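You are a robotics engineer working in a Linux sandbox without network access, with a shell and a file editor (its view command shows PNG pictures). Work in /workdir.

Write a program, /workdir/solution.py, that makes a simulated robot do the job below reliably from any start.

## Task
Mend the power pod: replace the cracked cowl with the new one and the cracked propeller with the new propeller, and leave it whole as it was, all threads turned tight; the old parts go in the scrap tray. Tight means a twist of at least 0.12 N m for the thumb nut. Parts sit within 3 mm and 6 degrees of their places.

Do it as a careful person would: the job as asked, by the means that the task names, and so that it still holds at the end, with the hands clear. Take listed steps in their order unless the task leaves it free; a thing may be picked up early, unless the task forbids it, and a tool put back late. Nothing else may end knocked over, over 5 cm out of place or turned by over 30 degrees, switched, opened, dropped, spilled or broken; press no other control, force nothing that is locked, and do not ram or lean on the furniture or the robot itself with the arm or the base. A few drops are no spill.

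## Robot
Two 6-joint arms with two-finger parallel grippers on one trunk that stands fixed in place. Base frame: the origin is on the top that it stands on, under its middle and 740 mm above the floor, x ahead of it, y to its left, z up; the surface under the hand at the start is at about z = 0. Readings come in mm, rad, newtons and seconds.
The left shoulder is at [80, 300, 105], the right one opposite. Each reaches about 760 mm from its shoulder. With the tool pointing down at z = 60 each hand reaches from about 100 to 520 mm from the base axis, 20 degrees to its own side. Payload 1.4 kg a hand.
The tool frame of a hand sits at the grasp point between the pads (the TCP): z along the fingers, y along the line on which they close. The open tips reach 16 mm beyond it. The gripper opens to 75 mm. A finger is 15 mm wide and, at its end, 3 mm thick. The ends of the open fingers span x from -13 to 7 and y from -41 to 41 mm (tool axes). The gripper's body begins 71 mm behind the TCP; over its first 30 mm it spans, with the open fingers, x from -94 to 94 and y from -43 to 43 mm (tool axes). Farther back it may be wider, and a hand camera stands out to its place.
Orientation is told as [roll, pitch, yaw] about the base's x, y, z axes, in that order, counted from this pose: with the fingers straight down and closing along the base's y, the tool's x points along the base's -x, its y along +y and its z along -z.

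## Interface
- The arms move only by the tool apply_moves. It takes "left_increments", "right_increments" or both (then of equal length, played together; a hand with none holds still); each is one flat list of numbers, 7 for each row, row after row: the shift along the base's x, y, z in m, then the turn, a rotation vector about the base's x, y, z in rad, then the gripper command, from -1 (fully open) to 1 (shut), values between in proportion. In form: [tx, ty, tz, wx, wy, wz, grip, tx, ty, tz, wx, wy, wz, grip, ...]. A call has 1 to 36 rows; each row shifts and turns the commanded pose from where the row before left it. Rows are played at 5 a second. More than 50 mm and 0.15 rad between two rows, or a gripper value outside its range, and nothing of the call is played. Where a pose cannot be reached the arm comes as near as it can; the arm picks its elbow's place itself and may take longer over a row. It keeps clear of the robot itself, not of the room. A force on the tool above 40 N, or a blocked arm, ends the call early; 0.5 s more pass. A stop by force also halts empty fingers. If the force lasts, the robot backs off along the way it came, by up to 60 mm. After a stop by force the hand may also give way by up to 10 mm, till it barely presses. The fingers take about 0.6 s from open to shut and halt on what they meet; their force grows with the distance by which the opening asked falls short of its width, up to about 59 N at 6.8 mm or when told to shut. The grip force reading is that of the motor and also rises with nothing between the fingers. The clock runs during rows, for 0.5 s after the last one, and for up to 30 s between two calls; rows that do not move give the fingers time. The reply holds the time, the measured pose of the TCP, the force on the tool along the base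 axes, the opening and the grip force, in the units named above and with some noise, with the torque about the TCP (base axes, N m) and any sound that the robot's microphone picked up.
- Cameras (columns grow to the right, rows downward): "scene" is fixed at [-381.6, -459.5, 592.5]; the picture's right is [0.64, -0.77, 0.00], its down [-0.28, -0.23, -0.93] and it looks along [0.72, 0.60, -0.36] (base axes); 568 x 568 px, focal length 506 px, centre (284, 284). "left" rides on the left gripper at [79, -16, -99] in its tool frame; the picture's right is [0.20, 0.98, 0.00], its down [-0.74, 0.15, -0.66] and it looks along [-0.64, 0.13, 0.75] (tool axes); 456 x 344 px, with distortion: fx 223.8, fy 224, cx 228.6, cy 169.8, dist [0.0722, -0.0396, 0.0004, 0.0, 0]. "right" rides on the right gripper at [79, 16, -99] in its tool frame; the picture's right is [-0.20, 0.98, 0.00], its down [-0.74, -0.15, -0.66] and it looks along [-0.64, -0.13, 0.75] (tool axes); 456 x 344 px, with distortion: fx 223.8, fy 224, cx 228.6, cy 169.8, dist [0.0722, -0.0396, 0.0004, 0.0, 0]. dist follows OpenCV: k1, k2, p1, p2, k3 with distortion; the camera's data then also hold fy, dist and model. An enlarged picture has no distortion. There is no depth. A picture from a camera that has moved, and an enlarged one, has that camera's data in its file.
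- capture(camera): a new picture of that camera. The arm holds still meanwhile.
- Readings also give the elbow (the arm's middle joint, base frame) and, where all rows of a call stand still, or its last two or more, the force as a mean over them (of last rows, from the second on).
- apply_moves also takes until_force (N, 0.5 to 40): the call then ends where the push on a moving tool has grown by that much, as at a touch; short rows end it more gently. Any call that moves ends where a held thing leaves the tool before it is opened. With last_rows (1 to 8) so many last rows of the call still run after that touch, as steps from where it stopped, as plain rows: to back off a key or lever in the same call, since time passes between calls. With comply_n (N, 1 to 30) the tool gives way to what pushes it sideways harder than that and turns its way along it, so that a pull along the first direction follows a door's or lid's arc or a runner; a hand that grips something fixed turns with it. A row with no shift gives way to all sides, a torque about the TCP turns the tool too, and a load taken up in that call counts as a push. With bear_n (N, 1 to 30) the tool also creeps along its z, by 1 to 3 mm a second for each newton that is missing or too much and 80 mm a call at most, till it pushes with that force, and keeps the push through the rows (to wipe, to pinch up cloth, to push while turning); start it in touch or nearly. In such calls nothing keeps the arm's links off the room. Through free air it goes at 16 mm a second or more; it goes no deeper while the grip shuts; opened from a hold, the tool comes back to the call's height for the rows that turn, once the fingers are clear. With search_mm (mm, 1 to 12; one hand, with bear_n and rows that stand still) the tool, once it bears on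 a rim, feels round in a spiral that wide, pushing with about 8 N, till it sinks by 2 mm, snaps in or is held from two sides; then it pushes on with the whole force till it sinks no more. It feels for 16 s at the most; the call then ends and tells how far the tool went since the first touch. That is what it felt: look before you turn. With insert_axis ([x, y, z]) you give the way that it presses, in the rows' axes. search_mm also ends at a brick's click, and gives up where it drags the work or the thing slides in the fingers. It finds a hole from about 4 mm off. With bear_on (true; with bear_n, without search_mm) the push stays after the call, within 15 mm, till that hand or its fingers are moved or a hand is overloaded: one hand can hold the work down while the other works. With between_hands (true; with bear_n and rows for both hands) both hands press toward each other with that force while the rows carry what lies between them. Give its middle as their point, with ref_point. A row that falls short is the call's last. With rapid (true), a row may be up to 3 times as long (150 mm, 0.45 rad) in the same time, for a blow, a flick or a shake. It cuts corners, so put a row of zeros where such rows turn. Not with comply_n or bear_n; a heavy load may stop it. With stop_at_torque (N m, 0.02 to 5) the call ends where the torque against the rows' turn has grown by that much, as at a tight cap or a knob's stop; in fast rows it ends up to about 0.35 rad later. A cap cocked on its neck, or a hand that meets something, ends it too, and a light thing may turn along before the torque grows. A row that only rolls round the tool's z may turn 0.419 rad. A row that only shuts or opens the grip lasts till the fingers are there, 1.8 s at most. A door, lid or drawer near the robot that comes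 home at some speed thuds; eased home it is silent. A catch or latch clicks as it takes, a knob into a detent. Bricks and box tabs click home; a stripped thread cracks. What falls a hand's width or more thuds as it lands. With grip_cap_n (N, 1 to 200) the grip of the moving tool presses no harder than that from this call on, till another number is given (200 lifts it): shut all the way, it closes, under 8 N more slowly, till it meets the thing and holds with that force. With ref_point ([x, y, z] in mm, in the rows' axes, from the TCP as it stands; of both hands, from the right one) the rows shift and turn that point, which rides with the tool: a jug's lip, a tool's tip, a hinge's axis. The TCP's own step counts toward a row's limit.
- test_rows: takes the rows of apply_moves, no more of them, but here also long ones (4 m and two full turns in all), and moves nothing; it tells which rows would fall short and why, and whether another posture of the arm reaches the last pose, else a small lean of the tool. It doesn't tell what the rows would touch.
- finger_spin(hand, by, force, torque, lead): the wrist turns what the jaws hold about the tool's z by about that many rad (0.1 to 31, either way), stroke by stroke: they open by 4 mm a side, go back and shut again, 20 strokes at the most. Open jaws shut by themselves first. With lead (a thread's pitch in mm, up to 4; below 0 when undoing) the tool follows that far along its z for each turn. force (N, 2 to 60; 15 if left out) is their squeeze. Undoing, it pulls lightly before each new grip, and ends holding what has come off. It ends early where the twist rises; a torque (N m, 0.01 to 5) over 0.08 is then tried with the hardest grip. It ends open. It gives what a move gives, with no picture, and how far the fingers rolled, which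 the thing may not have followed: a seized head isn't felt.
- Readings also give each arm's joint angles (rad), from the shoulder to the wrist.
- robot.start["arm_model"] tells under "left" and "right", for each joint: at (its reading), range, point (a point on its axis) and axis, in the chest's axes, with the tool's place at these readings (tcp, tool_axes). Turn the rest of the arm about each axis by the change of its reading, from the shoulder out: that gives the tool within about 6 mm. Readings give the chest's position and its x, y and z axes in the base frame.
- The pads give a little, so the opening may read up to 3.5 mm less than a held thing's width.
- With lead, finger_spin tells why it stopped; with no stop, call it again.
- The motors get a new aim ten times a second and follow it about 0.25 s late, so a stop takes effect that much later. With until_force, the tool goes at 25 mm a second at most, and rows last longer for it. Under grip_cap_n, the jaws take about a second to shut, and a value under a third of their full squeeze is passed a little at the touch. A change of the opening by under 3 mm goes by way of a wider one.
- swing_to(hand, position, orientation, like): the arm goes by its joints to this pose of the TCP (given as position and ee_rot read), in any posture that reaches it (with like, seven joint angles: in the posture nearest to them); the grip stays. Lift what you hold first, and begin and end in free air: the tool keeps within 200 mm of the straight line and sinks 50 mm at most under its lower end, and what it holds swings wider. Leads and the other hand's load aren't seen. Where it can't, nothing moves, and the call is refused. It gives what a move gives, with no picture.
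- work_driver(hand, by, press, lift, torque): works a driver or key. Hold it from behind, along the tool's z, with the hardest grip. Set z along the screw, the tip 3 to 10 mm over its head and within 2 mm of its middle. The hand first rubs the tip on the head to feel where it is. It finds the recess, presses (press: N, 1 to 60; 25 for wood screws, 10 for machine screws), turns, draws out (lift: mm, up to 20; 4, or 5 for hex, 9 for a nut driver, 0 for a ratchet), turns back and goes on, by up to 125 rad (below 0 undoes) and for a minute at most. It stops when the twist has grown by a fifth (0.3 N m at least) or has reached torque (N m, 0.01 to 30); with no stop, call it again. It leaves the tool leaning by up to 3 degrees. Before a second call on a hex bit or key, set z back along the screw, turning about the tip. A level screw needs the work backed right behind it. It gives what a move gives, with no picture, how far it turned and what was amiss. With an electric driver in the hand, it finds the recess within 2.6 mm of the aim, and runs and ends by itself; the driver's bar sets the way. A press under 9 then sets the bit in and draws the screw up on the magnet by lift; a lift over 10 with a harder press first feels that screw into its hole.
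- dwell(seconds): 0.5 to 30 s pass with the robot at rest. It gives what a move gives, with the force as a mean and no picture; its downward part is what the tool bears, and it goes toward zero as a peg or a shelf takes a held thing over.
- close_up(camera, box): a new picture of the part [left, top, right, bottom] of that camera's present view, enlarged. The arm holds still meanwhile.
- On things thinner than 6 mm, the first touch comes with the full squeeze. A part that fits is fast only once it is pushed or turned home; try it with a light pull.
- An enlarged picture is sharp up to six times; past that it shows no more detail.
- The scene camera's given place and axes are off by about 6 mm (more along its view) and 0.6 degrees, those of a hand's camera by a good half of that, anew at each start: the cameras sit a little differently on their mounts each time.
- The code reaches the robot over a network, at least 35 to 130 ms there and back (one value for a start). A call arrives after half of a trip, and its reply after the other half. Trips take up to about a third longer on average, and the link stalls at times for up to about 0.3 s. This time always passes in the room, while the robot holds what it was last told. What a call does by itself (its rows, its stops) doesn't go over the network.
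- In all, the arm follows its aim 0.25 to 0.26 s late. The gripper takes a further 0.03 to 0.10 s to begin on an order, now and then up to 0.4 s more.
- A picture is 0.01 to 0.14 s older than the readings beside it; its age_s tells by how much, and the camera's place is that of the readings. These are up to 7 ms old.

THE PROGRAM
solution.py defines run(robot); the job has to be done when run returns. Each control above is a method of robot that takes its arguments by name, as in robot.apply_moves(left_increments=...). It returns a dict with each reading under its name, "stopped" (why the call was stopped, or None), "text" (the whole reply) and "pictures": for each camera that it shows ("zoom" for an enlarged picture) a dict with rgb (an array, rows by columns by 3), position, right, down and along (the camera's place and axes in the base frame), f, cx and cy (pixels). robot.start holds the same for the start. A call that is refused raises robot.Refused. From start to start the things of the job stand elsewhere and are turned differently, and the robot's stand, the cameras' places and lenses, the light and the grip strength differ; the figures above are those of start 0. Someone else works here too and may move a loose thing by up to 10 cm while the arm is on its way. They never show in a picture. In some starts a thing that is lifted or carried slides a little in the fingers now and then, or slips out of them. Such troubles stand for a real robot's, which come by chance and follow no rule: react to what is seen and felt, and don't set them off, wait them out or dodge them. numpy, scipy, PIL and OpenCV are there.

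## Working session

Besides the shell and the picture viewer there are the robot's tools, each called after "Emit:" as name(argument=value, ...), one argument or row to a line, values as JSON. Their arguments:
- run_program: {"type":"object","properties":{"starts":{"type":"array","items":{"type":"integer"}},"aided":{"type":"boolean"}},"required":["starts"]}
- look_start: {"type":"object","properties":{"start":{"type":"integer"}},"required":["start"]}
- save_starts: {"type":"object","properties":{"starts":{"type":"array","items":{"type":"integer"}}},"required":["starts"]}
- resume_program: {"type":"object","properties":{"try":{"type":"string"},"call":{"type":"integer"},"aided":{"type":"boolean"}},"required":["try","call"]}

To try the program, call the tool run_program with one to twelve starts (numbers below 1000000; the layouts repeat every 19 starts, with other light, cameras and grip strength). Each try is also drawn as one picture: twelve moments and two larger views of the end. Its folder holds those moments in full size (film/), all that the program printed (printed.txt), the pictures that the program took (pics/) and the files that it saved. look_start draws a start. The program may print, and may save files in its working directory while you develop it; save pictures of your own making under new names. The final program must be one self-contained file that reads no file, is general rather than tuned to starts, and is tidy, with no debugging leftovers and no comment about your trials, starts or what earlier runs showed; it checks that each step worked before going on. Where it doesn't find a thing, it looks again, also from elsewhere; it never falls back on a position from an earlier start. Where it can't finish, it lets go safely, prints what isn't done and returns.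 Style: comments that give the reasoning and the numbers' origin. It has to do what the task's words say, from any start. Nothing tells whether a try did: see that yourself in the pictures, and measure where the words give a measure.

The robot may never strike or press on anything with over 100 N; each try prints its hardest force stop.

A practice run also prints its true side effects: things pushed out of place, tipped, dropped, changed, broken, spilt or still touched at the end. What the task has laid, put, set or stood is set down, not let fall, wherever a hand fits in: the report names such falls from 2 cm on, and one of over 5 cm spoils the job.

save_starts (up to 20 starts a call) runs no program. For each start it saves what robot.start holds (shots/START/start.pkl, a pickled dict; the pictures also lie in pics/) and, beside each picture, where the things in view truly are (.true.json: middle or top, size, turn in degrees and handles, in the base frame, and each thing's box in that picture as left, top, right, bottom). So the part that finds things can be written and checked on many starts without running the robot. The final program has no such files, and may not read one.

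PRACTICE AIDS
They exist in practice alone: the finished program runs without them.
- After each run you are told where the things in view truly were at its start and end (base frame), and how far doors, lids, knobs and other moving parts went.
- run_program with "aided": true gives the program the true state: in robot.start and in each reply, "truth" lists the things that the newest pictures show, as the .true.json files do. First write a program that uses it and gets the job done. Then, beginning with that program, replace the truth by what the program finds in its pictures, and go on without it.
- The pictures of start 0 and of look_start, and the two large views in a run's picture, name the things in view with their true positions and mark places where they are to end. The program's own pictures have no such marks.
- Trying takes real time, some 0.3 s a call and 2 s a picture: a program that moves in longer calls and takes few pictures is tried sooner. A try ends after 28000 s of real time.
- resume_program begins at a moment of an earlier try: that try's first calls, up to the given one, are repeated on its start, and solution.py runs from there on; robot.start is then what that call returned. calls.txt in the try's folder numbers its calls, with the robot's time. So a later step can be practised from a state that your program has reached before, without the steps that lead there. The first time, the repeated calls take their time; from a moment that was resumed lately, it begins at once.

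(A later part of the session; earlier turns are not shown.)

```bash
cd /workdir; sed -n 900,1330p solution.py
```

```text
        step = difference(self.chain(to)[0], self.chain(since)[0])
        return np.r_[step[:3] / 1000, step[3:], 1 - 2 * opening / self.OPEN].tolist()

    def increments(self, rows):
        return {self.name + "_increments": sum(rows, [])}

    def play(self, postures, openings=None, **options):
        """Send the arm through these postures, a row each; tells why it stopped early, if it did."""
        openings = [self.opening] * len(postures) if openings is None else openings
        rows = list(map(self.row, [self.aim, *postures], postures, openings))
        for first in range(0, len(rows), 36):       # a call takes no more
            try:
                reply = self.robot.apply_moves(**self.increments(rows[first:first + 36]), **options)
            except self.robot.Refused as refusal:
                self.aim = self.joints
                raise Trouble(f"a move of the {self.name} hand was refused ({refusal})")
            self.read(reply)
            self.opening = openings[:first + 36][-1]
            stop = reply["stopped"] or next((key for key in reply if "out of reach" in key), None)
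            if stop:
                self.aim = self.joints
                return stop
        self.aim = postures[-1]
        return None

    def follow(self, postures, openings=None, **options):
        stop = self.play(postures, openings, **options)
        if stop:
            raise Trouble(f"the {self.name} hand was stopped ({stop})")

    def path(self, goals, pace, joints=None, turn=0.12):
        """Postures along straight lines through the goals, pace mm and turn rad apart at most."""
        postures, joints = [], self.aim if joints is None else joints
        for goal in goals:
            start = self.true_pose(joints)
            way = difference(goal, start)
            count = max(1, int(np.ceil(max(norm(way[:3]) / pace, norm(way[3:]) / turn))))
            for k in range(1, count + 1):
                joints = self.solve(stepped(start, way * k / count), joints, margin=0.0)
                if joints is None:
                    raise Trouble(f"the {self.name} hand does not reach {np.round(goal[:3, 3])}")
                postures.append(joints)
        return postures

    def push(self, *goals, pace=4.0):
        """Move the aim only: where something holds the hand back, the soft joints press on it, about 1 N a mm."""
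        postures = self.path(goals, pace)
        self.follow(postures + postures[-1:])

    def move(self, *goals, pace=15.0):
        """Move through free air. The step is reckoned from the reading, so the lag of the joints drops out."""
        self.aim = self.joints
        self.push(*goals, pace=pace)

    def settle(self, goal):
        """Go to a pose and make up for where the joints stuck; far out that is by up to 6 mm."""
        self.move(goal, pace=4)
        for _ in range(3):
            miss = (goal - self.pose)[:3, 3]
            if abs(miss[2]) < 1.3 and norm(miss) < 3:
                break
            self.move(goal, pace=2)

    def travel(self, goal, opening=None):
        """Up to the cruising height, along the joints so as to curve round the arm's foot, and down to the goal."""
        self.aim, start = self.joints, self.pose
        up = self.path([self.at_height(start, max(self.CRUISE, start[2, 3]))], 25)
        over = self.solve(self.at_height(goal, max(self.CRUISE, goal[2, 3])))
        poses = [self.chain(joints)[0] for joints in np.linspace(up[-1], over, 9)]
        steps = np.array(list(map(difference, poses[1:], poses)))
        # 32 mm and 0.13 rad a row stay under the limits of 50 mm and 0.15 rad where the way curves most.
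        count = int(np.ceil(8 * max(norm(steps[:, :3]).max() / 32, norm(steps[:, 3:]).max() / 0.13, 0.1)))
        down = self.path([goal], 25, over)
        rest = [*np.linspace(up[-1], over, count + 1)[1:], *down, down[-1]]
        self.follow(up + rest, [self.opening] * len(up) + [self.opening if opening is None else opening] * len(rest))

    def touch_down(self, goal):
        """Go down through a pose till the hand is held back by more than its own lag; tells how far over it that is."""
        for depth in (4, 8, 12, 16):
            self.push(lifted(goal, -depth))
            over = self.pose[2, 3] - goal[2, 3]
            if over + depth > 2.5:
                return over
        raise Trouble(f"the {self.name} hand met nothing to rest on")

    def grip(self, opening):
        self.follow([self.aim], [opening])


# -------------------------------------------------------------------- bench

POD, TABLE, SCRAP, HAND = "on the pod", "on the table", "in the scrap tray", "in the hand"

# Bounds of log(R/G), log(G/B) and log(G) over those of the wooden table, as sampled from pictures of the parts.
WOOD = (-0.13, 0.13), (-0.18, 0.18), (-1, 1)
RED = (0.7, 9), (-0.6, 0.2), (-3, 0.5)
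ORANGE = (0.3, 0.95), (0.25, 9), (-2.5, 0.6)
YELLOW = (-0.25, 0.22), (0.75, 9), (-1.2, 9)
BRASS = (-0.15, 0.4), (0.25, 1.3), (-2, 0.5)
GREEN = (-9, -0.4), (-0.25, 0.4), (-1.5, 1)
WHITE = (-0.4, -0.08), (-0.8, -0.15), (-0.4, 9)
GREY = (-0.4, -0.08), (-0.8, -0.13), (-1.2, 1)
BLACK = (-0.4, -0.08), (-0.8, -0.13), (-3, -0.5)


class Thing:
    """A loose thing: how it looks, how it is gripped, and where it is."""

    def __init__(self, name, body, tint, place, seat=0.0, level=1.5, floor=0.0):
        self.name, self.body, self.tint, self.place = name, body, tint, place
        self.seat = seat            # the height of its foot on the pod
        self.level = level          # how far over its foot the fingertips grip it
        self.floor = floor          # the height of what it lies on
        self.pose = None

    @property
    def flat(self):
        """Whether it is gripped so low that the fingertips nearly touch what it lies on."""
        return self.level < 5

    @property
    def opening(self):
        """The fingers' gap round it. Round a hub it stays so narrow that they land on the 32 mm wide rest."""
        return self.body.width + (9 if isinstance(self.body, Propeller) else 16)

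    @property
    def headroom(self):
        """How far the hand rises from its grip till the fingertips are clear of it and the camera sees it whole."""
        return max(30, self.body.height - self.level + 10)

    def fills(self, gap):
        """The pads give by up to 3.5 mm, and a grip off the middle of a round part is narrower still."""
        return -6 < gap - 2 * self.body.radius_at(self.level) < 1.5

    def __str__(self):
        return self.name


class Bench:
    """What is known of the things on the table, and the looking that keeps it true."""

    # Views of the stand that calibrate an arm: height, lean, turn, and angle off the fingers' way.
    SIGHTINGS = [(210, 8, 0, 26), (170, 0, 0, 38), (190, 20, 0, 18),
                 (190, 10, 45, 24), (190, 10, -45, 24), (180, 0, 0, 32)]
    # Places to look at when a thing is sought; each view spans about 500 by 250 mm of the table.
    SURVEY = np.array(list(product((210, 350, 480), (-480, -240, 0, 240, 480), [0.0])))

    def __init__(self, robot):
        self.scene = SceneCamera(robot)
        self.arms = [Arm(robot, "left"), Arm(robot, "right")]
        self.arm = None             # the one at work
        self.stand = None
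        self.rest = None            # its pose, once the new propeller is off it
        # A seat is the top of the part below; the cone's is the backplate, and the cowl's the stand's plate.
        # The cone is gripped over the blades, a cowl low enough to be on its straight wall.
        self.cone = Thing("cone", CONE, WHITE, POD, seat=99.0, level=12.5)
        self.nut = Thing("thumb nut", NUT, BRASS, POD, seat=114.0, level=3.0)
        self.washer = Thing("washer", WASHER, GREY, POD, seat=108.0, level=2.5)
        self.old_propeller = Thing("cracked propeller", OLD_PROPELLER, GREY, POD, seat=99.0)
        self.backplate = Thing("backplate", BACKPLATE, BLACK, POD, seat=91.0)
        self.old_cowl = Thing("cracked cowl", OLD_COWL, RED, POD, seat=36.0, level=18.0)
        self.new_cowl = Thing("new cowl", NEW_COWL, YELLOW, TABLE, seat=36.0, level=18.0)
        self.new_propeller = Thing("new propeller", NEW_PROPELLER, ORANGE, TABLE, seat=99.0, level=2.5,
                                   floor=Rest.PIN_FOOT)
        self.tray = Thing("scrap tray", TRAY, GREEN, TABLE)
        self.things = [self.cone, self.nut, self.washer, self.old_propeller, self.backplate, self.old_cowl,
                       self.new_cowl, self.new_propeller, self.tray]

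    def seated(self, thing, yaw=None):
        """A part's pose on the pod. The blades lie along the stand, as in the leaflet's view from above."""
        return upright(self.stand[:3, 3] + thing.seat * Z, yaw_of(self.stand) if yaw is None else yaw)

    def pod(self):
        """The pod as it stands, in the stand's frame, without the blades, which may have turned."""
        parts = [(thing.body, frame(thing.seat * Z)) for thing in self.things
                 if thing.place == POD and not isinstance(thing.body, Propeller)]
        return Group([(STAND, frame()), *MOTOR, *SHAFT, *parts])

    def bodies(self, but=None):
        """All that is known to stand on the table, each with its pose."""
        found = [(thing.body, thing.pose) for thing in self.things
                 if thing is not but and thing.pose is not None and thing.place != HAND]
        if self.stand is not None:
            found += [(body, self.stand @ pose) for body, pose in [(STAND, frame()), *MOTOR, *SHAFT]]
        return found + ([] if self.rest is None else [(REST, self.rest)])

    # The arms

    def arm_for(self, *points):
        """The arm nearest to the points, of those that get to the pod: no other can be calibrated."""
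        able = [arm for arm in self.arms if self.stand is None or arm.way_to(self.stand[:3, 3]) < arm.REACH]
        return min(able or self.arms, key=lambda arm: max(map(arm.way_to, points)))

    def use(self, arm):
        """Only one arm works at a time; the other waits on its own side."""
        if self.arm not in (None, arm):
            self.withdraw()
        self.arm = arm
        if self.stand is not None and len(arm.sightings) < len(self.SIGHTINGS):
            self.calibrate()

    def withdraw(self):
        """Take the hand up and back toward its own foot, clear of the work and of the other arm."""
        arm = self.arm
        aside = np.sign(arm.foot[1]) * 25 * DEG
        home = frame(arm.foot + 210 * heading(aside), tool_axes(aside, 0))
        arm.travel(arm.at_height(home, arm.CRUISE), arm.OPEN)

    def calibrate(self):
        """Sight the stand from several sides. The first arm to do so also settles where the stand is."""
        arm, pod, mounted = self.arm, self.pod(), False
        arm.sightings = []
        first = not any(other.sightings for other in self.arms)
        for height, *angles in self.SIGHTINGS * 2:
            goal = arm.facing(self.stand[:3, 3] + 40 * Z, height, *np.radians(angles))
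            if arm.sightings:
                arm.move(goal, pace=25)
            else:
                arm.travel(goal, arm.OPEN)
            mounted = mounted or arm.find_mount()
            view = arm.look(corners_of(pod, self.stand, 5 if arm.sightings else 45))
            if arm.sightings:
                fit = track(view, pod, self.stand, 10, 1.5 * DEG, 1.5 * DEG)
            else:
                # The wrist's readings may be off by 10 degrees, which tilts and turns the whole view.
                across = heading(arm.azimuth(self.stand[:3, 3]) + np.pi / 2)
                guesses = [about(self.stand[:3, 3] + 50 * Z, (pitch * across + turn * Z) * DEG) @ self.stand
                           for pitch in (-6, 0, 6) for turn in (-7, 0, 7)]
                fit = best(track(view, pod, guess, 60, 4 * DEG, 4 * DEG, tries=1) for guess in guesses)
            if fit.share > 0.5:
                arm.note_sighting(view, fit)
                self.stand = arm.calibrate(self.stand, first)
            if len(arm.sightings) == len(self.SIGHTINGS):
                return
        raise Trouble(f"the {arm.name} hand's camera does not make out the pod")

    def sight_pod(self):
        """Take out what error the arm's model has left, here at the pod."""
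        arm = self.arm
        view = arm.look(carry(self.stand, list(product((-45, 45), (-48, 48), (10, 150)))))
        blades = [(thing.body, thing.pose) for thing in (self.old_propeller, self.new_propeller) if thing.place == POD]
        fit = track(view, self.pod(), self.stand, 5, 0.3 * DEG, 0.3 * DEG, blades, tries=2)
        if fit.share > 0.45:
            arm.local = self.stand @ inverse(fit.pose) @ arm.local

    # Finding things

    def examine(self, camera, thing, guess, slack, least=0.55):
        """Take a close-up of where the thing should be; its pose if that share of its outline shows, else None."""
        body, others = thing.body, self.bodies(but=thing)
        turns = np.arange(24) * body.period / 24 if body.period else [0.0]
        guesses = [guess @ upright((0, 0, 0), turn) for turn in turns]
        view = camera.look(np.vstack([corners_of(body, pose, slack) for pose in guesses]))
        # A wide reach is searched on a blurred picture, in which blades are lost; so a narrow one is searched too.
        fit = best(track(view, body, pose, reach, 0.7 * DEG, 6 * DEG, others, tries=1 if body.period else 3)
                   for pose in guesses for reach in {slack, min(slack, 25)})
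        # A single straight edge would fit well and yet leave the place open.
        if fit.share < least or fit.count < 20 or np.linalg.eigvalsh(fit.information[:2, :2])[0] < 0.3:
            return None
        if thing is self.tray:
            # Much of its outline is often hidden, and other straight edges abound; its floor must show too.
            green, wood = camera.shares(view, footprint(body, fit.pose, -12), (GREEN, WOOD), others)
            if green < 0.3 or wood > 0.08:
                return None
        middle = centre_of(body, fit.pose)
        sight = middle - view.eye
        # From afar the size in the picture tells the distance less well than the known height does.
        shift = sight * (guess[2, 3] - fit.pose[2, 3]) / sight[2] if norm(sight) > 260 else 0
        return upright(fit.pose[:3, 3] + shift, yaw_of(guess) + wrap(yaw_of(fit.pose) - yaw_of(guess), np.pi))

    def likely_places(self, camera, thing):
        """Rough poses for the patches of the thing's colour and size in a whole picture."""
        view, body, places = camera.look(), thing.body, []
        for pixels in patches(view, camera.tints(view), thing.tint):
            spots = view.at_height(pixels, thing.floor + body.high[2] / 2)
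            middle = spots.mean(0)
            size = norm(np.ptp(pixels, axis=0)) / view.scale(middle) / norm(body.high - body.low)
            near = middle[0] > 0 and min(arm.way_to(middle) for arm in self.arms) < Arm.REACH + 100
            if near and 0.2 < size < 1.6:       # a part of it may be hidden, or its shadow may have its tint
                long_way = np.linalg.eigh(np.cov(spots[:, :2].T))[1][:, 1]
                places.append(upright(np.r_[middle[:2], thing.floor], bearing(long_way) - np.pi / 2))
        if thing.pose is not None:
            places.sort(key=lambda pose: norm(pose[:3, 3] - thing.pose[:3, 3]))
        return places[:6]

    def outlooks(self, thing):
        """The cameras to seek a thing with, each put in its place first: round where it last was, then all over."""
        around = self.SURVEY.mean(0) if self.stand is None else self.stand[:3, 3]
        if thing.pose is not None:
            around = thing.pose[:3, 3] * (1, 1, 0)
            # A view ends just short of its target on the near side, so the hand also looks turned to either side.
            for turn in np.radians([0, 75, -75]):
                with suppress(Trouble):     # a place that the hand cannot get to is passed over
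                    yield self.aimed_at(around, turn)
        yield self.scene
        for target in sorted(self.SURVEY, key=lambda target: norm(target - around)):
            with suppress(Trouble):
                if not self.arm or (self.arm.way_to(target) > Arm.REACH and not self.arm.held):
                    self.use(self.arm_for(target))
                if self.arm.way_to(target) <= Arm.REACH:
                    yield self.aimed_at(target)
        yield self.scene

    def aimed_at(self, target, turn=0.0):
        """The working arm, once its camera is over that point."""
        arm = self.arm
        arm.travel(arm.facing(target, turn=turn), None if arm.held else arm.OPEN)
        return arm

    def search(self, thing):
        """Look from one place after another till the thing is found."""
        # A grey thing takes any edge for its own, and the bench has grey things with many edges.
        least = 0.72 if thing.tint is GREY else 0.55
        for camera in self.outlooks(thing):
            for guess in self.likely_places(camera, thing):
                pose = self.examine(camera, thing, guess, np.clip(norm(thing.body.high) / 2, 15, 50), least)
                if pose is not None:
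                    return self.note(thing, pose)
        raise Trouble(f"the {thing} is nowhere to be seen")

    def note(self, thing, pose):
        """Keep a thing's new pose, with what follows from it: scrap rides with the tray."""
        if thing is self.tray and thing.pose is not None:
            pose = upright(pose[:3, 3], yaw_of(thing.pose) + wrap(yaw_of(pose) - yaw_of(thing.pose), np.pi))
            for scrap in self.things:
                if scrap.place == SCRAP:
                    scrap.pose = pose @ inverse(thing.pose) @ scrap.pose
        elif self.tray.pose is not None and self.in_tray(pose[:3, 3]):
            thing.floor = Tray.FLOOR
        elif pose[2, 3] < Rest.PIN_FOOT / 2:
            thing.floor = 0.0
        thing.pose = pose

    def in_tray(self, point):
        return box_distance(carry(inverse(self.tray.pose), point) * (1, 1, 0), TRAY.high[:2], TRAY.height) < 0

    def take_stock(self):
        """Find the pod, calibrate the nearer arm on it, and find the new parts and the tray."""
        pod = Thing("pod", self.pod(), RED, TABLE)
        self.search(pod)
        self.stand = pod.pose
        self.use(self.arm_for(self.stand[:3, 3]))
        for thing in self.things:
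            if thing.place == POD:
                thing.pose = self.seated(thing)
        # The scene camera is off by a centimetre or two; the stand, now well known, tells by how much.
        seen = self.examine(self.scene, pod, self.stand, 30)
        if seen is not None:
            self.scene.lens.pose = frame(self.stand[:3, 3] - seen[:3, 3]) @ self.scene.lens.pose
        for thing in (self.new_cowl, self.new_propeller, self.tray):
            self.search(thing)

    def is_free(self, thing, pose, place):
        """Whether the hand's camera shows bare table for the thing and the fingers, or the tray's lettered floor."""
        green, wood = self.arm.shares(self.arm.look(), footprint(thing.body, pose, 22), (GREEN, WOOD))
        return wood > 0.96 if place == TABLE else green > 0.5 and wood < 0.04


# ---------------------------------------------------------------------- job

class Job(Bench):
    """Takes the pod apart from the top, and builds it up again with the new parts."""

    LEANS = np.radians([0, 4, 8, 12, 16, 20, 25, 30, 35])
    TURNS = np.radians([0, 20, -20, 40, -40, 60, -60, 80, -80, 100, -100])      # of the hand, from facing outward
    OVER_SHAFT = SHAFT_TIP + 6.0        # for a part's foot: twice what its height in the fingers may be off by
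    SPARE = 0.03                # rad more that a plan leaves each joint, since no grip comes out just as planned
    TWIST = 12 * DEG            # to and fro, to work a part onto the shaft
    # Offsets of the pecks (outward, sideways), with a fresh look before each round. The pictures
    # are least sure along the sight, so the pecks spread that way first.
    PECKS = [[(0, 0), (0, 0), (1.3, 0), (-1.3, 0)], [(0, 0), (0, 1.3), (0, -1.3), (2.5, 0)],
             [(0, 0), (-2.5, 0), (1.5, 1.5), (-1.5, -1.5)]]
    THREAD = 6.0                # mm, and at a pitch of 1 as many turns: from where the nut takes to where it is tight
    # N m as read: the 0.12 asked for, on top of the few tenths that the wrist's friction may add. It is well under
    # the 0.85 at which the fingers slip (two pads, 57 N each, friction 0.7, radius 10.5 mm).
    TIGHT = 0.5

    def __init__(self, robot):
        super().__init__(robot)
        self.cluttered = []     # spots that turned out not to be bare
        self.steps = [(self.cone, TABLE), (self.nut, TABLE), (self.washer, TABLE), (self.old_propeller, SCRAP),
                      (self.backplate, TABLE), (self.old_cowl, SCRAP),
                      (self.new_cowl, POD), (self.backplate, POD), (self.new_propeller, POD), (self.washer, POD),
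                      (self.nut, POD), (self.cone, POD)]

    # Planning. A grasp is the pose of the thing in the tool frame.

    @staticmethod
    def gripping(thing, pose, yaw, lean):
        """The tool's pose on a thing. A leaning fingertip is lowest at its near corner, so the grip moves toward it."""
        axes, tip = tool_axes(yaw, lean), np.array([5 * np.sin(lean), 0, Fingers.TIP])
        level = thing.level + (Fingers.NEAR - tip[0]) * np.sin(lean)
        return frame(pose[:3, 3] + level * Z - axes @ tip, axes)

    def plan(self, thing, destination):
        """The grasp by which the hand can both take the thing and deliver it.

        Failing that, one that gets it to a better spot of the table, where it can be gripped anew."""
        for goal in dict.fromkeys((destination, TABLE)):
            for grasp in self.grasps(thing, goal):
                if next(self.places(thing, goal, grasp, self.SPARE), None) is not None:
                    return grasp
        raise Trouble(f"the {self.arm.name} hand has no way to get the {thing} {destination}")

    def grasps(self, thing, destination):
        """The grasps that the thing can be taken with, the straightest first."""
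        # Scrap gets some lean to spare, which is reach in case the tray is moved off meanwhile.
        leans = self.LEANS[self.LEANS >= (15 * DEG if destination == SCRAP and thing.place == POD else 0)]
        # Blades pass out between the fingers, with room for 17 degrees of skew if need be.
        bladed = isinstance(thing.body, Propeller)
        skews = np.radians([0, 17, -17] if bladed else [0])
        for lean, skew in sorted(product(leans, skews), key=lambda angles: max(np.abs(angles))):
            across = yaw_of(thing.pose) + skew + np.radians([90, -90])
            for yaw in across if bladed else self.arm.azimuth(thing.pose[:3, 3]) + self.TURNS:
                grasp = inverse(self.gripping(thing, thing.pose, yaw, lean)) @ thing.pose
                if self.workable(thing, thing.place, thing.pose, grasp, self.SPARE):
                    yield grasp
                    if not thing.body.period:
                        break       # a round part is delivered alike from whatever side it was taken

    def workable(self, thing, place, pose, grasp, spare):
        """Whether the hand can go straight down to the thing at this pose and up again."""
        arm, tool = self.arm, pose @ inverse(grasp)
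        if place == POD:
            twist = 0 if thing.body.period else self.TWIST
            return (arm.reaches(self.twisted(tool, twist, 3), spare)
                    and self.turn_on_shaft(thing, pose, grasp, spare) is not None)
        points = carry(tool, Fingers(thing.opening).hull())
        if pose is not thing.pose:          # it needs room itself where it is to go
            sides = np.array(list(product((-1, 1), np.linspace(-1, 1, 15), [0])))
            points = np.vstack([points, carry(pose, sides * thing.body.high)])
```

```bash
cd /workdir; sed -n 1330,1792p solution.py
```

```text
            points = np.vstack([points, carry(pose, sides * thing.body.high)])
        return (all(distance_to(*other, points) > 4 for other in self.bodies(but=thing))
                and arm.reaches([lifted(tool, -10), lifted(tool, thing.headroom)], spare)
                and arm.clear_of_itself(tool, thing.opening))

    def turn_on_shaft(self, thing, pose, grasp, spare=0.0):
        """The turn from its seat in which a part can pass the shaft's tip, or None.

        Leaning gains height only to a hand that faces outward, which one across the seated blades does not."""
        tool, axis = pose @ inverse(grasp), pose[:3, 3]
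        aside = wrap(yaw_of(tool) - self.arm.azimuth(axis))
        for turn in -aside * np.linspace(0, 1, 4) if isinstance(thing.body, Propeller) else [0.0]:
            over = about(axis, turn * Z, (self.OVER_SHAFT - thing.seat) * Z) @ tool
            if self.arm.reaches([over], 0.025 + spare) and self.arm.reaches(self.twisted(over, self.TWIST, -6), spare):
                return turn
        return None

    def twisted(self, tool, angle, rise):
        """The tool's pose, raised, and then turned round the shaft to either side."""
        return [about(self.stand[:3, 3], side * angle * Z, rise * Z) @ tool for side in (-1, 0, 1)]

    def places(self, thing, destination, grasp, spare=0.0):
        """The poses that a thing so gripped can be given at its destination, best first."""
        arm = self.arm
        if destination == POD:
            spots = [self.seated(thing)]
        elif destination == SCRAP:
            # The propeller lies along one side of the tray, and the cowl stands beside it.
            across, along = (38, (0,)) if thing.body.period else (20, (-65, 0, 65))
            spots = [self.tray.pose @ frame((x, y, Tray.FLOOR)) for x in (-across, across) for y in along]
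            spots.sort(key=lambda spot: abs(norm(spot[:3, 3] - arm.foot) - 320))
        else:
            spots = self.parking(thing)
        for spot in spots:
            point = spot[:3, 3]
            if any(norm(point - other) < 45 for other in self.cluttered):
                continue
            yaws = arm.azimuth(point) - yaw_of(inverse(grasp)) + self.TURNS
            if thing.body.period and destination != TABLE:
                yaws = sorted(yaw_of(spot) + np.r_[0, np.pi], key=lambda yaw: abs(wrap(yaw - yaws[0])))
            for yaw in yaws:
                if self.workable(thing, destination, upright(point, yaw), grasp, spare):
                    yield upright(point, yaw)

    def parking(self, thing):
        """Spots of the table with room round them, best first.

        Even if someone moves the part by 10 cm, the hand should have room beside the arm's foot, the trunk and
        the pod, and stay off the leaflet just behind the pod and the wall 510 mm beside it."""
        others, pod, costs = self.bodies(but=thing), self.stand[:3, 3], []
        for radius, angle in product(range(185, 361, 25), np.radians(range(-78, 79, 4))):
            point = self.arm.foot + radius * heading(angle)
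            room = min(distance_to(*other, point[None]) for other in others) - thing.body.width / 2
            way = norm(point - pod)
            if room > 25 and not self.in_tray(point) and point[0] < pod[0] - 15 and way < 400:
                crowding = np.maximum([235 - radius, 235 - norm(point), 200 - way, way - 320, 55 - room], 0)
                costs.append((crowding @ crowding + way, tuple(point)))
        return [frame(point) for _, point in sorted(costs)[:40]]

    # Taking

    def approach(self, thing, destination):
        """Go over the thing and look at it once more, for it may have been moved; tells the grasp to take it with."""
        arm = self.arm
        for attempt in range(5):
            expected, grasp = thing.pose, self.plan(thing, destination)
            tool = expected @ inverse(grasp)
            over = arm.at_height(tool, tool[2, 3] + thing.headroom)
            arm.travel(over, thing.opening)
            self.locate(thing)
            self.use(arm)
            moved, stayed = difference(thing.pose, expected), norm((arm.pose - over)[:3, 3]) < 15
            # A look from elsewhere is less exact, so it counts only when it is borne out by another.
            if norm(moved[:3]) < 12 and norm(moved[3:]) < 6 * DEG and (stayed or attempt):
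                if not stayed:
                    arm.travel(over, thing.opening)
                return grasp
        raise Trouble(f"the {thing} is not where it is sought")

    def fetch(self, thing, destination):
        """Grip the thing and lift it clear."""
        arm, grasp = self.arm, self.approach(thing, destination)
        tool, was = thing.pose @ inverse(grasp), thing.place
        if thing.flat and was != POD and thing.floor <= Tray.FLOOR:
            # Resting the fingertips beside a flat part tells its height better than the picture does.
            floor = lifted(tool, -thing.level)
            arm.move(lifted(floor, 8), pace=8)
            over = arm.touch_down(floor)
            if over > 4.5:          # more than a picture errs by, and less than the thinnest part is high
                raise Trouble(f"the fingers came down on the {thing}")
            thing.pose = lifted(thing.pose, over)
            arm.push(lifted(floor, over + 1.2))
        else:
            arm.move(arm.at_height(tool, tool[2, 3] + 7), pace=8)
            arm.settle(tool)
        arm.grip(0)
        self.take_hold(thing)
        if was == POD:
            turn = self.turn_on_shaft(thing, thing.pose, grasp) or 0.0
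            turned = about(thing.pose[:3, 3], turn * Z, 2 * Z) @ tool
            self.lift(turned, lifted(turned, self.OVER_SHAFT - thing.seat - 2))
        else:
            self.lift(lifted(arm.pose, 12), lifted(arm.pose, thing.headroom))
        if thing.floor == Rest.PIN_FOOT:
            self.rest = upright(thing.pose[:3, 3] * (1, 1, 0), yaw_of(thing.pose))
        thing.floor = 0.0

    def locate(self, thing):
        """Bring the thing's pose up to date from just above it."""
        if thing.place == POD:
            self.sight_pod()
            if isinstance(thing.body, Propeller):
                self.find_blades(thing)
            return
        seen = self.examine(self.arm, thing, thing.pose, 18)
        if seen is None:
            self.search(thing)
        else:
            self.note(thing, seen)

    def find_blades(self, propeller):
        """A propeller turns freely on the shaft, so a touch may have swung it."""
        seen = self.examine(self.arm, propeller, propeller.pose, 5)
        if seen is None:
            seen = self.examine(self.aimed_at(propeller.pose[:3, 3]), propeller, propeller.pose, 8)
        if seen is None:
            raise Trouble(f"the {propeller} is not seen on the pod")
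        propeller.pose = self.seated(propeller, yaw_of(seen))

    def take_hold(self, thing):
        arm = self.arm
        if not thing.fills(arm.gap):
            raise Trouble(f"the fingers did not close on the {thing}")
        arm.held, arm.grasp, thing.place = thing, inverse(arm.pose) @ thing.pose, HAND
        arm.grasp[1, 3] = 0         # the fingers have centred it

    def lift(self, *goals):
        arm = self.arm
        arm.push(*goals, pace=6)
        if not arm.held.fills(arm.gap) or goals[-1][2, 3] - arm.pose[2, 3] > 12:
            raise Trouble(f"the {arm.held} did not come up")

    def check_hold(self):
        """See how the thing sits in the fingers now, for it may have slid."""
        arm = self.arm
        thing, body, guess = arm.held, arm.held.body, arm.pose @ arm.grasp
        if not thing.fills(arm.gap):
            raise Trouble(f"the {thing} is out of the fingers")
        half = max(body.width / 2 + 7, 30 if body.period else 0)
        view = arm.look(carry(guess, list(product((-half, half), (-half, half), (-6, body.height + 6)))))
        view.blockers = [(Fingers(body.width + 1), arm.pose)]
        view.leniency = 0.4         # anything may lie behind a held part, the white leaflet too
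        # The camera looks along a propeller's blades, so it tells their tilt less well than the grip did.
        lean = (0.3 if isinstance(body, Propeller) else 2.0) * DEG
        fit = track(view, body, guess, 4, lean, 3 * DEG)
        if fit.share < 0.65:
            # Between two pads a thing can slide along them and tip about the line on which they close.
            tipped = [arm.pose @ frame(axes=rotation(angle * DEG * Y)) @ arm.grasp for angle in (-16, -8, 0, 8, 16)]
            slid = best(track(view, body, pose, 12, 4 * DEG, 6 * DEG) for pose in tipped)
            fit = slid if slid.share > fit.share + 0.15 else fit
        if fit.share < 0.4:
            raise Trouble(f"the {thing} cannot be made out in the fingers")
        sunk = (fit.pose[:3, 3] - guess[:3, 3]) @ guess[:3, 2]
        arm.grasp = inverse(arm.pose) @ fit.pose
        if not isinstance(body, Propeller) and abs(sunk) < 3.5:
            self.correct_height(-sunk * (1.0 if thing.flat else 0.6))

    def correct_height(self, rise):
        """A picture tells a part's direction finely, its distance only to 3 mm; a height known by touch settles it."""
        arm = self.arm
        sight = centre_of(arm.held.body, arm.grasp) - arm.camera[:3, 3]
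        arm.grasp = frame(sight * rise / (sight @ arm.grasp[:3, 2])) @ arm.grasp

    # Putting down

    def set_down(self, thing, destination):
        """Stand the thing on a free spot of the table or in the tray, by touch, and see that it lies there."""
        arm = self.arm
        if destination == SCRAP:
            # The held part hides the tray's far end, so the camera takes in the near one.
            self.aimed_at(self.tray.pose[:3, 3] - 60 * heading(arm.azimuth(self.tray.pose[:3, 3])))
            self.locate(self.tray)
        for pose in self.places(thing, destination, arm.grasp):
            tool = pose @ inverse(arm.grasp)
            arm.travel(arm.at_height(tool, tool[2, 3] + 115))
            self.check_hold()
            if self.is_free(thing, pose, destination):
                break
            if destination == TABLE:
                self.cluttered.append(pose[:3, 3])
        else:
            raise Trouble(f"there is no place for the {thing} {destination}")
        tool = lifted(pose, self.overhang()) @ inverse(arm.grasp)
        # Away from the pod the arm's model may miss the table's height by 8 mm.
        arm.move(lifted(tool, thing.headroom), lifted(tool, 13))
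        if arm.touch_down(tool) > 11:
            self.cluttered.append(pose[:3, 3])
            raise Trouble(f"the {thing} came down on something")
        thing.floor = pose[2, 3]
        self.release(thing, TABLE)
        self.locate(thing)
        if destination == SCRAP:
            if not self.in_tray(thing.pose[:3, 3]):
                raise Trouble(f"the {thing} did not end in the tray")
            thing.place = SCRAP

    def overhang(self):
        """How far the fingertips reach below the held part's foot: they land first, and the part sinks the rest."""
        tips = [(x, 0, Fingers.TIP) for x in (Fingers.FAR[-1], Fingers.NEAR)]
        return max(0.0, -carry(inverse(self.arm.grasp), tips)[:, 2].min())

    def release(self, thing, place):
        """Ease off the pressure, open just enough, and draw the fingers straight up."""
        arm = self.arm
        arm.push(lifted(arm.pose, -0.5))
        pose, tool = arm.pose @ arm.grasp, arm.pose
        arm.grip(min(thing.opening, thing.body.width + 11))
        arm.held, thing.place = None, place
        thing.pose = self.seated(thing, yaw_of(pose)) if place == POD else upright(pose[:3, 3], yaw_of(pose))
        arm.move(arm.at_height(tool, tool[2, 3] + 10), arm.at_height(tool, tool[2, 3] + thing.headroom), pace=10)

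    def put_on(self, thing):
        """Bring the part over the shaft, feel it on, press it onto its seat and let go."""
        arm = self.arm
        seat = next(self.places(thing, POD, arm.grasp), None)
        if seat is None:
            raise Trouble(f"the {thing} cannot be put on as it is held")
        turned = upright(seat[:3, 3], yaw_of(seat) + self.turn_on_shaft(thing, seat, arm.grasp))
        over = lifted(turned, self.OVER_SHAFT - thing.seat)
        tool = over @ inverse(arm.grasp)
        arm.travel(arm.at_height(tool, tool[2, 3] + 6))
        if thing is self.cone:
            # It snaps onto the backplate under about 4 N if it is within 2 mm of the middle.
            arm.heard.clear()
            self.peck(seat, over, lambda height: arm.heard[-1:] == ["snap"], 8, 0, 0)
        else:
            # A bore takes the shaft from 1.2 mm off; else it rests on the tip's chamfer, 0.8 mm down.
            tip = lifted(turned, SHAFT_TIP - 0.8 - thing.seat)
            self.peck(tip, over, lambda height: height < -3.7, 4, self.TWIST, 1.5)
            if thing is not self.nut:
                arm.push(lifted(turned, 4) @ inverse(arm.grasp), lifted(seat, 4) @ inverse(arm.grasp), pace=5)
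            self.press_home(lifted(seat, self.THREAD) if thing is self.nut else seat)
        self.release(thing, POD)

    def peck(self, pose, over, went_in, depth, twist, circle):
        """Press the held part at the pose in which it meets the pod, and at spots round it, till it goes in."""
        arm = self.arm
        outward, shift = rotation(yaw_of(arm.pose) * Z), np.zeros(3)
        for offsets in self.PECKS:
            self.check_hold()
            self.sight_pod()
            arm.move(lifted(pose, 5) @ inverse(arm.grasp), pace=5)
            for count, offset in enumerate(offsets):
                aim = frame(outward @ (*offset, 0)) @ pose
                arm.move(frame(shift + 3.5 * Z) @ aim @ inverse(arm.grasp), pace=4)
                self.press(frame(shift) @ aim, depth, twist, circle)
                off = (arm.pose @ arm.grasp - aim)[:3, 3]
                if went_in(off[2]):
                    return
                shift -= 0.5 * off * (1, 1, 0)      # the joints' lag is half steady, half chance
                # Where it has come to rest tells its height in the fingers.
                if count == 0 and 1 < abs(off[2]) < 5:
                    self.correct_height(-0.7 * off[2])
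                arm.push(lifted(pose, 5) @ inverse(arm.grasp))
            arm.move(over @ inverse(arm.grasp), pace=6)
        raise Trouble(f"the {arm.held} does not go on")

    def press_home(self, seat):
        """Press ever harder, 6 to 14 N, till the part is as near its seat as its height in the fingers is known."""
        arm = self.arm
        for depth, circle in ((6, 0), (8, 2), (11, 2), (14, 2)):
            self.press(seat, depth, 0 if arm.held.body.period else 8 * DEG, circle)
            if (arm.pose @ arm.grasp)[2, 3] - seat[2, 3] < 2.5 + self.overhang():
                return
        raise Trouble(f"the {arm.held} does not go home")

    def press(self, pose, depth, twist, circle):
        """Aim the held part that deep past a pose, and there work it to and fro and round a little circle."""
        arm = self.arm
        phases = np.linspace(0, 1, 11)[1:] * np.pi if circle else []
        shifts = [circle * np.sin(phase) * heading(4 * phase) - phase / 2 * Z for phase in phases]
        shakes = [about(pose[:3, 3], twist * np.sin(2 * phase) * Z, shift) for phase, shift in zip(phases, shifts)]
        deep = lifted(pose, -depth) @ inverse(arm.grasp)
        arm.push(deep, *(shake @ deep for shake in shakes), *([lifted(deep, -4)] if circle else []))

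    # The thumb nut. The fingertips have only 3 mm over the washer, and the hand may have to lean to get this high.
    # So the strokes turn round the shaft itself, through the calibrated model, and not round the tool's axis.

    def stroke(self, rise):
        """The grip on the seated nut, the swing to each side that leaves room for this rise, and the turn of a row."""
        seat = self.seated(self.nut)
        for lean, swing in product(self.LEANS, np.radians([100, 88, 76, 64])):
            tool = self.gripping(self.nut, seat, self.arm.azimuth(seat[:3, 3]), lean)
            if self.arm.reaches(self.twisted(tool, swing, rise)):
                return tool, swing, 0.35 / (1 + lean / (20 * DEG))      # a leaning wrist goes a long way round
        raise Trouble("the hand cannot swing round the nut")

    def arc(self, tool, start, end, step):
        """Postures round the shaft between two (angle, rise) pairs."""
        count = int(np.ceil(abs(end[0] - start[0]) / step))
        goals = [about(self.stand[:3, 3], angle * Z, rise * Z) @ tool
                 for angle, rise in np.linspace(start, end, count + 1)[1:]]
        return self.arm.path(goals, 40, turn=0.45)

    def go_to_nut(self, tool, angle):
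        """Lower the open fingers round the nut, and swing them to where the first stroke begins."""
        arm = self.arm
        arm.travel(arm.at_height(tool, tool[2, 3] + 25), self.nut.opening)
        self.sight_pod()
        arm.move(lifted(tool, 2), pace=6)
        arm.follow(self.arc(tool, (0, 2), (angle, 2), 0.14))

    def unscrew(self):
        """Undo the nut stroke by stroke, with a light pull after each, till it comes up."""
        arm, nut, axis = self.arm, self.nut, self.stand[:3, 3]
        tool, swing, quick = self.stroke(self.THREAD + 2)
        self.go_to_nut(tool, -swing)
        for turns in np.arange(0, 2 * self.THREAD, swing / np.pi):
            start, end = (-swing, min(turns, self.THREAD)), (swing, min(turns + swing / np.pi, self.THREAD))
            arm.move(about(axis, -swing * Z, start[1] * Z) @ tool)
            rows = [arm.aim, *self.arc(tool, start, end, quick if turns else 0.12)]     # it is tight at first
            arm.follow(rows + rows[-1:], [0] * (len(rows) + 1), rapid=True)
            if not nut.fills(arm.gap):
                raise Trouble("the fingers lost the nut")
            before = arm.pose[2, 3]
            if turns > self.THREAD - 2:
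                arm.push(about(axis, swing * Z, (end[1] + 6) * Z) @ tool)
            if arm.pose[2, 3] - before > 3.5:       # of the 6 mm pulled; on its thread it gives by 2 at most
                nut.pose = lifted(self.seated(nut), self.THREAD + arm.pose[2, 3] - before)
                self.take_hold(nut)
                return self.lift(arm.at_height(arm.pose, tool[2, 3] + self.OVER_SHAFT - nut.seat))
            rows = [arm.aim, *self.arc(tool, end, (-swing, end[1]), quick)]
            arm.follow(rows, [nut.opening] * len(rows), rapid=True)
        raise Trouble("the nut does not come off")

    def tighten(self):
        """Run the nut down, then turn it on in small steps till the twist is there."""
        arm, nut, axis = self.arm, self.nut, self.stand[:3, 3]
        tool, swing, quick = self.stroke(3)
        self.go_to_nut(tool, swing)
        for turns in np.arange(0, 2 * self.THREAD, swing / np.pi):
            arm.move(about(axis, swing * Z, Z) @ tool)
            arm.grip(0)
            if not nut.fills(arm.gap):
                raise Trouble("the fingers did not close on the nut")
            # Fingers that slip on a tight nut walk off it, so the last strokes are slow enough to stop in time.
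            loose = turns + swing / np.pi < self.THREAD - 0.7
            rows = self.arc(tool, (swing, 0), (-swing, -0.5), quick if loose else 0.11)
            stop = arm.play(rows + rows[-1:], rapid=True, stop_at_torque=0.17)
            if stop and "torque" not in stop:
                raise Trouble(f"the hand was stopped at the nut ({stop})")
            tight = bool(stop or arm.torque[2] > 0.2) and self.snug()
            if tight:
                arm.push(arm.pose)
            angle = wrap(yaw_of(arm.pose) - yaw_of(tool))
            rows = [arm.aim, *self.arc(tool, (angle, 0), (0 if tight else swing, 1), quick)]
            arm.follow(rows, [nut.opening] * len(rows), rapid=True)
            if tight:
                return arm.move(arm.at_height(tool, tool[2, 3] + nut.headroom), pace=8)
        raise Trouble("the nut does not get tight")

    def snug(self):
        """The wrist gives 1 degree for 0.2 N m, so steps of 1.5 degrees build the twist up gently."""
        arm, start = self.arm, self.arm.pose
        for step in range(1, 13):
            arm.push(about(self.stand[:3, 3], -1.5 * DEG * step * Z) @ start)
            if arm.torque[2] > self.TIGHT:
                return True
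        return False

    # The whole

    def deliver(self, thing, destination):
        ends = [thing.pose, {POD: self.stand, SCRAP: self.tray.pose, TABLE: thing.pose}[destination]]
        self.use(self.arm_for(*(pose[:3, 3] for pose in ends)))
        if thing is self.nut and thing.place == POD:
            self.unscrew()
        else:
            self.fetch(thing, destination)
        if destination == POD:
            self.put_on(thing)
        else:
            self.set_down(thing, destination)

    def transfer(self, thing, destination):
        """Get a thing to its destination; after a mishap, from wherever it has got to."""
        delivered = False
        for attempt in range(5):
            try:
                if attempt:
                    self.recover()
                    if thing.place == TABLE:
                        self.search(thing)
                # A part that has only fallen onto the pod is taken off and put on properly.
                if not delivered and (thing.place != destination or destination == POD):
                    self.deliver(thing, destination)
                    delivered = True
                if thing is self.nut and destination == POD:
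                    self.tighten()
                return
            except Trouble as trouble:
                print(f"Trouble with the {thing}: {trouble}.")
        raise Trouble(f"the {thing} could not be got {destination}")

    def recover(self):
        """Empty the hand safely. What it still holds is set down on the table; what it has lost should lie below."""
        arm = self.arm
        if not arm.held:
            return arm.grip(np.clip(arm.gap + 10, 30, arm.OPEN))
        arm.grip(0)                 # fingers that have lost their part take a moment to meet
        thing, pose = arm.held, arm.pose @ arm.grasp
        over_pod = norm((pose - self.stand)[:2, 3]) < 15
        if thing.fills(arm.gap):
            if over_pod and pose[2, 3] < self.OVER_SHAFT:
                arm.push(arm.at_height(arm.pose, arm.pose[2, 3] + self.OVER_SHAFT - pose[2, 3]), pace=6)
            return self.set_down(thing, TABLE)
        arm.held, thing.place = None, TABLE
        thing.pose = upright(np.r_[pose[:2, 3], thing.floor], yaw_of(pose))
        arm.grip(thing.opening)
        if over_pod:                # it may have run down the shaft to its seat
            seat = self.seated(thing)
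            seen = self.examine(self.aimed_at(seat[:3, 3]), thing, seat, 8)
            if seen is not None and norm((seen - seat)[:2, 3]) < 6:
                thing.place, thing.pose = POD, self.seated(thing, yaw_of(seen))

    def work(self):
        self.take_stock()
        for thing, destination in list(self.steps):
            try:
                self.transfer(thing, destination)
                self.steps.remove((thing, destination))
            except Trouble:
                # The mending need not wait for scrap that is off the pod and out of the hand.
                if (thing.place, destination) != (TABLE, SCRAP):
                    raise

    def leave(self):
        """End with an empty hand, clear of everything."""
        for step in (self.recover, self.let_go, self.withdraw) if self.arm else ():
            with suppress(Trouble):
                step()

    def let_go(self):
        """If no better place was found for it, the held thing is lowered till it rests on whatever lies below."""
        arm = self.arm
        if arm.held:
            with suppress(Trouble):
                arm.play(arm.path([lifted(arm.pose, -(arm.pose @ arm.grasp)[2, 3] - 10)], 5), until_force=8)
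            self.release(arm.held, TABLE)


def run(robot):
    job = Job(robot)
    try:
        job.work()
    except (Trouble, robot.Refused) as trouble:
        print(f"Stopped: {trouble}.")
    finally:
        job.leave()
    for thing, destination in job.steps:
        print(f"Not done: putting the {thing} {destination}.")
    if not job.steps:
        print("The pod is mended, and the cracked parts are in the scrap tray.")
```

```bash
cd /workdir; ls; ls dev; ls runs 2>/dev/null | tail -20; cat dev/stub.py | head -80
```

```text
dev
pics
runs
shots
solution.py
start0
__pycache__
build.py
core.py
cover.py
dbg.py
ed.py
errfit.py
final_035.py
finger_fit.py
harness.py
kin.py
lg.sh
meas.py
mont.py
moved.py
moved2.py
movers.py
nut.py
plans.py
sm.py
src
src_039
stand_fit.py
state_a.pkl
state_b.pkl
state_c.pkl
state_d.pkl
state_e.pkl
state_f.pkl
state_g.pkl
state_h.pkl
state_i.pkl
state_j.pkl
stub.py
stub_vm.py
tintchk.py
tl.py
topdown.py
xe.py
xlib.py
xp.py
xv.py
037_start3
037_start5
037_start7
037_start8
038_start0
038_start1
038_start11
038_start15
038_start17
038_start4
038_start5
038_start9
039_start0
039_start11
039_start16
039_start17
039_start18
039_start2
039_start3
039_start7
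import sys; sys.path.insert(0,'/workdir/dev')
import harness
def run(robot):
    harness.go(robot)
```

```bash
cd /workdir; cat dev/harness.py; ls runs/039_start0; grep -n -i "unscrew\|pull" runs/039_start0/printed.txt | head -30; cat dev/nut.py | head -40
```

```text
# development harness: logs every fit, pickles the job at each step
import sys,pickle,os,time,traceback; sys.path.insert(0,'/workdir/dev')
import numpy as np, cv2, core
from core import *
from dbg import overlay,ps
from PIL import Image
np.set_printoptions(precision=1,suppress=True,linewidth=200)
LOG=None; SHOTS=[]; T0=time.time()
def log(*a):
    global LOG
    if LOG is None: LOG=open('log.txt','w')
    print(f'[{R.n} {R.t:.0f}s]',*a,file=LOG,flush=True)
class Rb:
    def __init__(s,robot,n=0): s._r=robot; s.n=n; s.start=robot.start; s.Refused=robot.Refused; s.t=0; s.truth=robot.start.get('truth')
    def __getattr__(s,k):
        if k.startswith('__'): raise AttributeError(k)
        f=getattr(s._r,k)
        def g(**kw):
            s.n+=1; r=f(**kw); s.t=r.get('time_s',s.t)
            if r.get('truth'):
                s.truth=r['truth']; print(s.n,s.t,[(t['name'],t['centre'],t['yaw'],t['tilt']) for t in s.truth if 'centre' in t and 'tilt' in t and any(w in t['name'] for w in ('cowl','prop','nut','wash','spinner','tray'))],file=open('truth.txt','a'))
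            if k=='apply_moves':
                h='right' if 'right_increments' in kw else 'left'; rows=len(kw[h+'_increments'])//7
                extra={a:v for a,v in r.items() if a not in('text','pictures','truth','time_s','stopped','arm_model') and not a.startswith(('left_','right_','chest','stopped')) and 'joints allow' not in a}
                fr=[x.name for x in traceback.extract_stack()[:-1] if x.filename.endswith('core.py') and x.name not in('play','follow','work','transfer','<genexpr>')]
                arm=JOB.arms[h=='right']; q=np.array(r[h+'_joint angles'])[arm.used]
                log('    mv','/'.join(fr[-3:]),rows,ps(arm.true_pose(q)),'F',np.array(r[h+'_force']),'Tz',r[h+'_torque'][2],'gap',r[h+'_finger_gap'],r[h+'_gripper_force'],r['stopped'] or '',extra or '')
            return r
        return g
    def __getstate__(s): return {'n':s.n}
def true(name):
    for t in R.truth or []:
        if name.split()[-1] in t['name'] and (len(name.split())==1 or name.split()[0] in t['name']) and 'centre' in t and 'rest' not in t['name']: return f"TRUE {t['centre'][:2]} z{t.get('foot_top_z')} yaw {t.get('yaw')} tilt {t.get('tilt')}"
    return ''
FITS=[]
_track=core.track
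def track_(view,body,guess,*a,**k):
    f=_track(view,body,guess,*a,**k); FITS.append((view,body,guess,f,a,k)); return f
core.track=track_
def flush(tag):
    groups={}
    for x in FITS: groups.setdefault(id(x[0]),[]).append(x)
    FITS.clear()
    for g in groups.values():
        v,b,guess,f,a,k=max(g,key=lambda x:x[3].share*x[3].count)
        n=len(SHOTS); SHOTS.append(tag); os.makedirs('fits',exist_ok=True)
        im=overlay(v,[(b,f.pose)],1); cv2.putText(im,f'{n} {tag} {f.share:.2f}',(3,14),0,0.5,(255,0,255),1); Image.fromarray(im).save(f'fits/{n:03d}.jpg',quality=88)
        v2=pickle.loads(pickle.dumps(v)); v2.rgb=v2.rgb.astype(np.uint8); pickle.dump((tag,v2,b,guess,f,a,k),open(f'fits/{n:03d}.pkl','wb'))
        log(f'  fit {n}',tag,f'{f.share:.2f}/{f.count:.0f}',ps(f.pose),'d',difference(f.pose,guess)[:3])
def hook(cls,name,after=None,before=None):
    old=getattr(cls,name)
    def new(self,*a,**k):
        if before: before(self,*a,**k)
        r=None
        try: r=old(self,*a,**k); return r
        finally:
            if after: after(self,r,*a,**k)
    setattr(cls,name,new)
hook(Bench,'examine',lambda s,r,cam,th,*a:(flush(f'ex {cam.name} {th}'),log('   ->',None if r is None else ps(r),true(th.name))))
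hook(Bench,'sight_pod',lambda s,r:flush('pod'))
hook(Arm,'find_mount',lambda s,r:flush('mount'))
hook(Arm,'note_sighting',lambda s,r,*a:flush('cal'))
hook(Bench,'calibrate',lambda s,r:(flush('calfail'),log('CAL',s.arm.name,np.degrees(s.arm.errors[:6]),s.arm.errors[6:9],ps(s.stand))))
hook(Job,'check_hold',lambda s,r:(flush('hold'),s.arm.held and log('   grasp',ps(s.arm.grasp),'room',ps(s.arm.pose@s.arm.grasp),true(s.arm.held.name))))
hook(Job,'plan',lambda s,r,th,d:log('PLAN',th,d,None if r is None else ps(th.pose@inverse(r))))
hook(Job,'stroke',lambda s,r,*a:r and log('STROKE',np.degrees(r[1]),r[2]))
hook(Bench,'is_free',lambda s,r,th,p,d:log('  free',r,p[:2,3],d))
hook(Camera,'shares',lambda s,r,*a:log('   shares',np.round(np.array(r)*100)))
hook(Bench,'likely_places',lambda s,r,cam,th:log('  likely',cam.name,th,[p[:2,3].round() for p in r or []]))
hook(Job,'recover',before=lambda s:log('RECOVER'))
def tr_init(s,*a): Exception.__init__(s,*a); log('TROUBLE',*a)
Trouble.__init__=tr_init
def save(s,th,d):
    k=12-len(s.steps); pickle.dump(s,open(f'state{k}.pkl','wb')); log('STEP',k,th,d,f'real {time.time()-T0:.0f}')
    if k>=STOP: raise SystemExit
hook(Job,'transfer',before=save)
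STOP=99
def go(robot,state=None,stop=99,main=None):
    global R,JOB,STOP
    STOP=stop; R=Rb(robot)
    try:
        if state:
            JOB=pickle.load(open('/workdir/runs/'+state+'.pkl','rb')); R.n=JOB.scene.robot.n
            for c in [JOB.scene,*JOB.arms]: c.robot=R
            JOB.take_stock=lambda:None; Job.__getstate__=lambda s:{k:v for k,v in s.__dict__.items() if k!='take_stock'}
        else: JOB=Job(R)
        if main: main(JOB)
        else:
            try: JOB.work()
            except Trouble as t: print('Stopped:',t); log('STOPPED',t)
            JOB.leave()
    except SystemExit: pass
    log('END',f'real {time.time()-T0:.0f}')

def drops(plan):
    """dev only: plan = {step: (name of the calling method, nth call)}; opens the fingers for a moment after that call"""
    seen={}
    old=Arm.play
    def play(self,postures,openings=None,**o):
        r=old(self,postures,openings,**o)
        k=12-len(JOB.steps); names=[x.name for x in traceback.extract_stack()]
        if self.held and k in plan and plan[k][0] in names:
            seen[k]=seen.get(k,0)+1
            if seen[k]==plan[k][1]:
                log('INJECTED DROP',self.held)
                old(self,[self.aim],[self.gap+8]); old(self,[self.aim],[0])
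                return 'the held thing left the tool'
        return r
    Arm.play=play

def virtual_mover(seed):
    """dev only: parks parts 70-100 mm off the chosen spot and, when they are fetched again, believes them at that spot"""
    rng=np.random.default_rng(seed); nominal={}; cache={}
    old=Job.parking
    def parking(self,thing):
        spots=old(self,thing)
        if not spots or (thing,TABLE) not in self.steps: return spots
        if thing.name in nominal: return cache[thing.name]+spots
        P0=spots[0][:3,3]; out=[]
        for a in rng.uniform(0,2*np.pi,40):
            P=P0+rng.uniform(70,100)*heading(a)
            if min(distance_to(*o,P[None]) for o in self.bodies(but=thing))-thing.body.width/2>15 and not self.in_tray(P) and norm(P)>85 and self.arm.way_to(P)>95: out.append(frame(P))
        nominal[thing.name]=P0; cache[thing.name]=out; log('VIRTUAL nominal',thing,P0)
        return out+spots
    Job.parking=parking
    oldt=Job.transfer
    def transfer(self,thing,dest):
        if dest==POD and thing.place==TABLE:
            if thing.name in nominal: P=nominal[thing.name]
            else: P=thing.pose[:3,3]+rng.uniform(70,100)*heading(rng.uniform(0,2*np.pi))
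            log('VIRTUAL true',thing,thing.pose[:2,3],'believed',P[:2])
            if min(distance_to(*o,P[None]) for o in self.bodies(but=thing))>45: thing.pose=upright(np.r_[P[:2],thing.pose[2,3]],yaw_of(thing.pose))
            else: log('   (skipped)')
        return oldt(self,thing,dest)
    Job.transfer=transfer
calls.txt
film
film.png
fits
log.txt
pics
printed.txt
solution.py
state0.pkl
state1.pkl
state10.pkl
state11.pkl
state2.pkl
state3.pkl
state4.pkl
state5.pkl
state6.pkl
state7.pkl
state8.pkl
state9.pkl
truth.txt
import glob,re,ast,sys,numpy as np
for d in sorted(sum((glob.glob(f'/workdir/runs/{p}_*') for p in sys.argv[1:]),[])):
    L=open(d+'/log.txt').read().splitlines(); on=False; free=[]; sn=[]; turn=0; last=None; lat=[]
    for l in L:
        if 'STEP' in l: on='STEP 10' in l
        if not on or ' mv ' not in l: continue
        name=l.split(' mv ')[1].split()[0]; tz=float(l.split('Tz ')[1].split()[0]); gap=float(l.split('gap ')[1].split()[0])
        yaw=float(re.findall(r'\[([^\]]*)\]',l)[2].split()[2])
        if 'tighten' in name:
            if gap<25 and 'grip' not in name and last is not None: turn+=((last-yaw+60)%360-60)
            if name=='tighten' and gap<25: free.append(f'{tz:.2f}'[-4:].lstrip('0')+('*' if 'torque grew' in l else '')) if abs(tz)>0.1 or 'torque grew' in l else None
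            if 'snug' in name: sn.append(int(round(tz*100)))
        last=yaw
    print(d.split('/')[-1][4:],f'{turn/360:.2f}',' '.join(free),sn)
```

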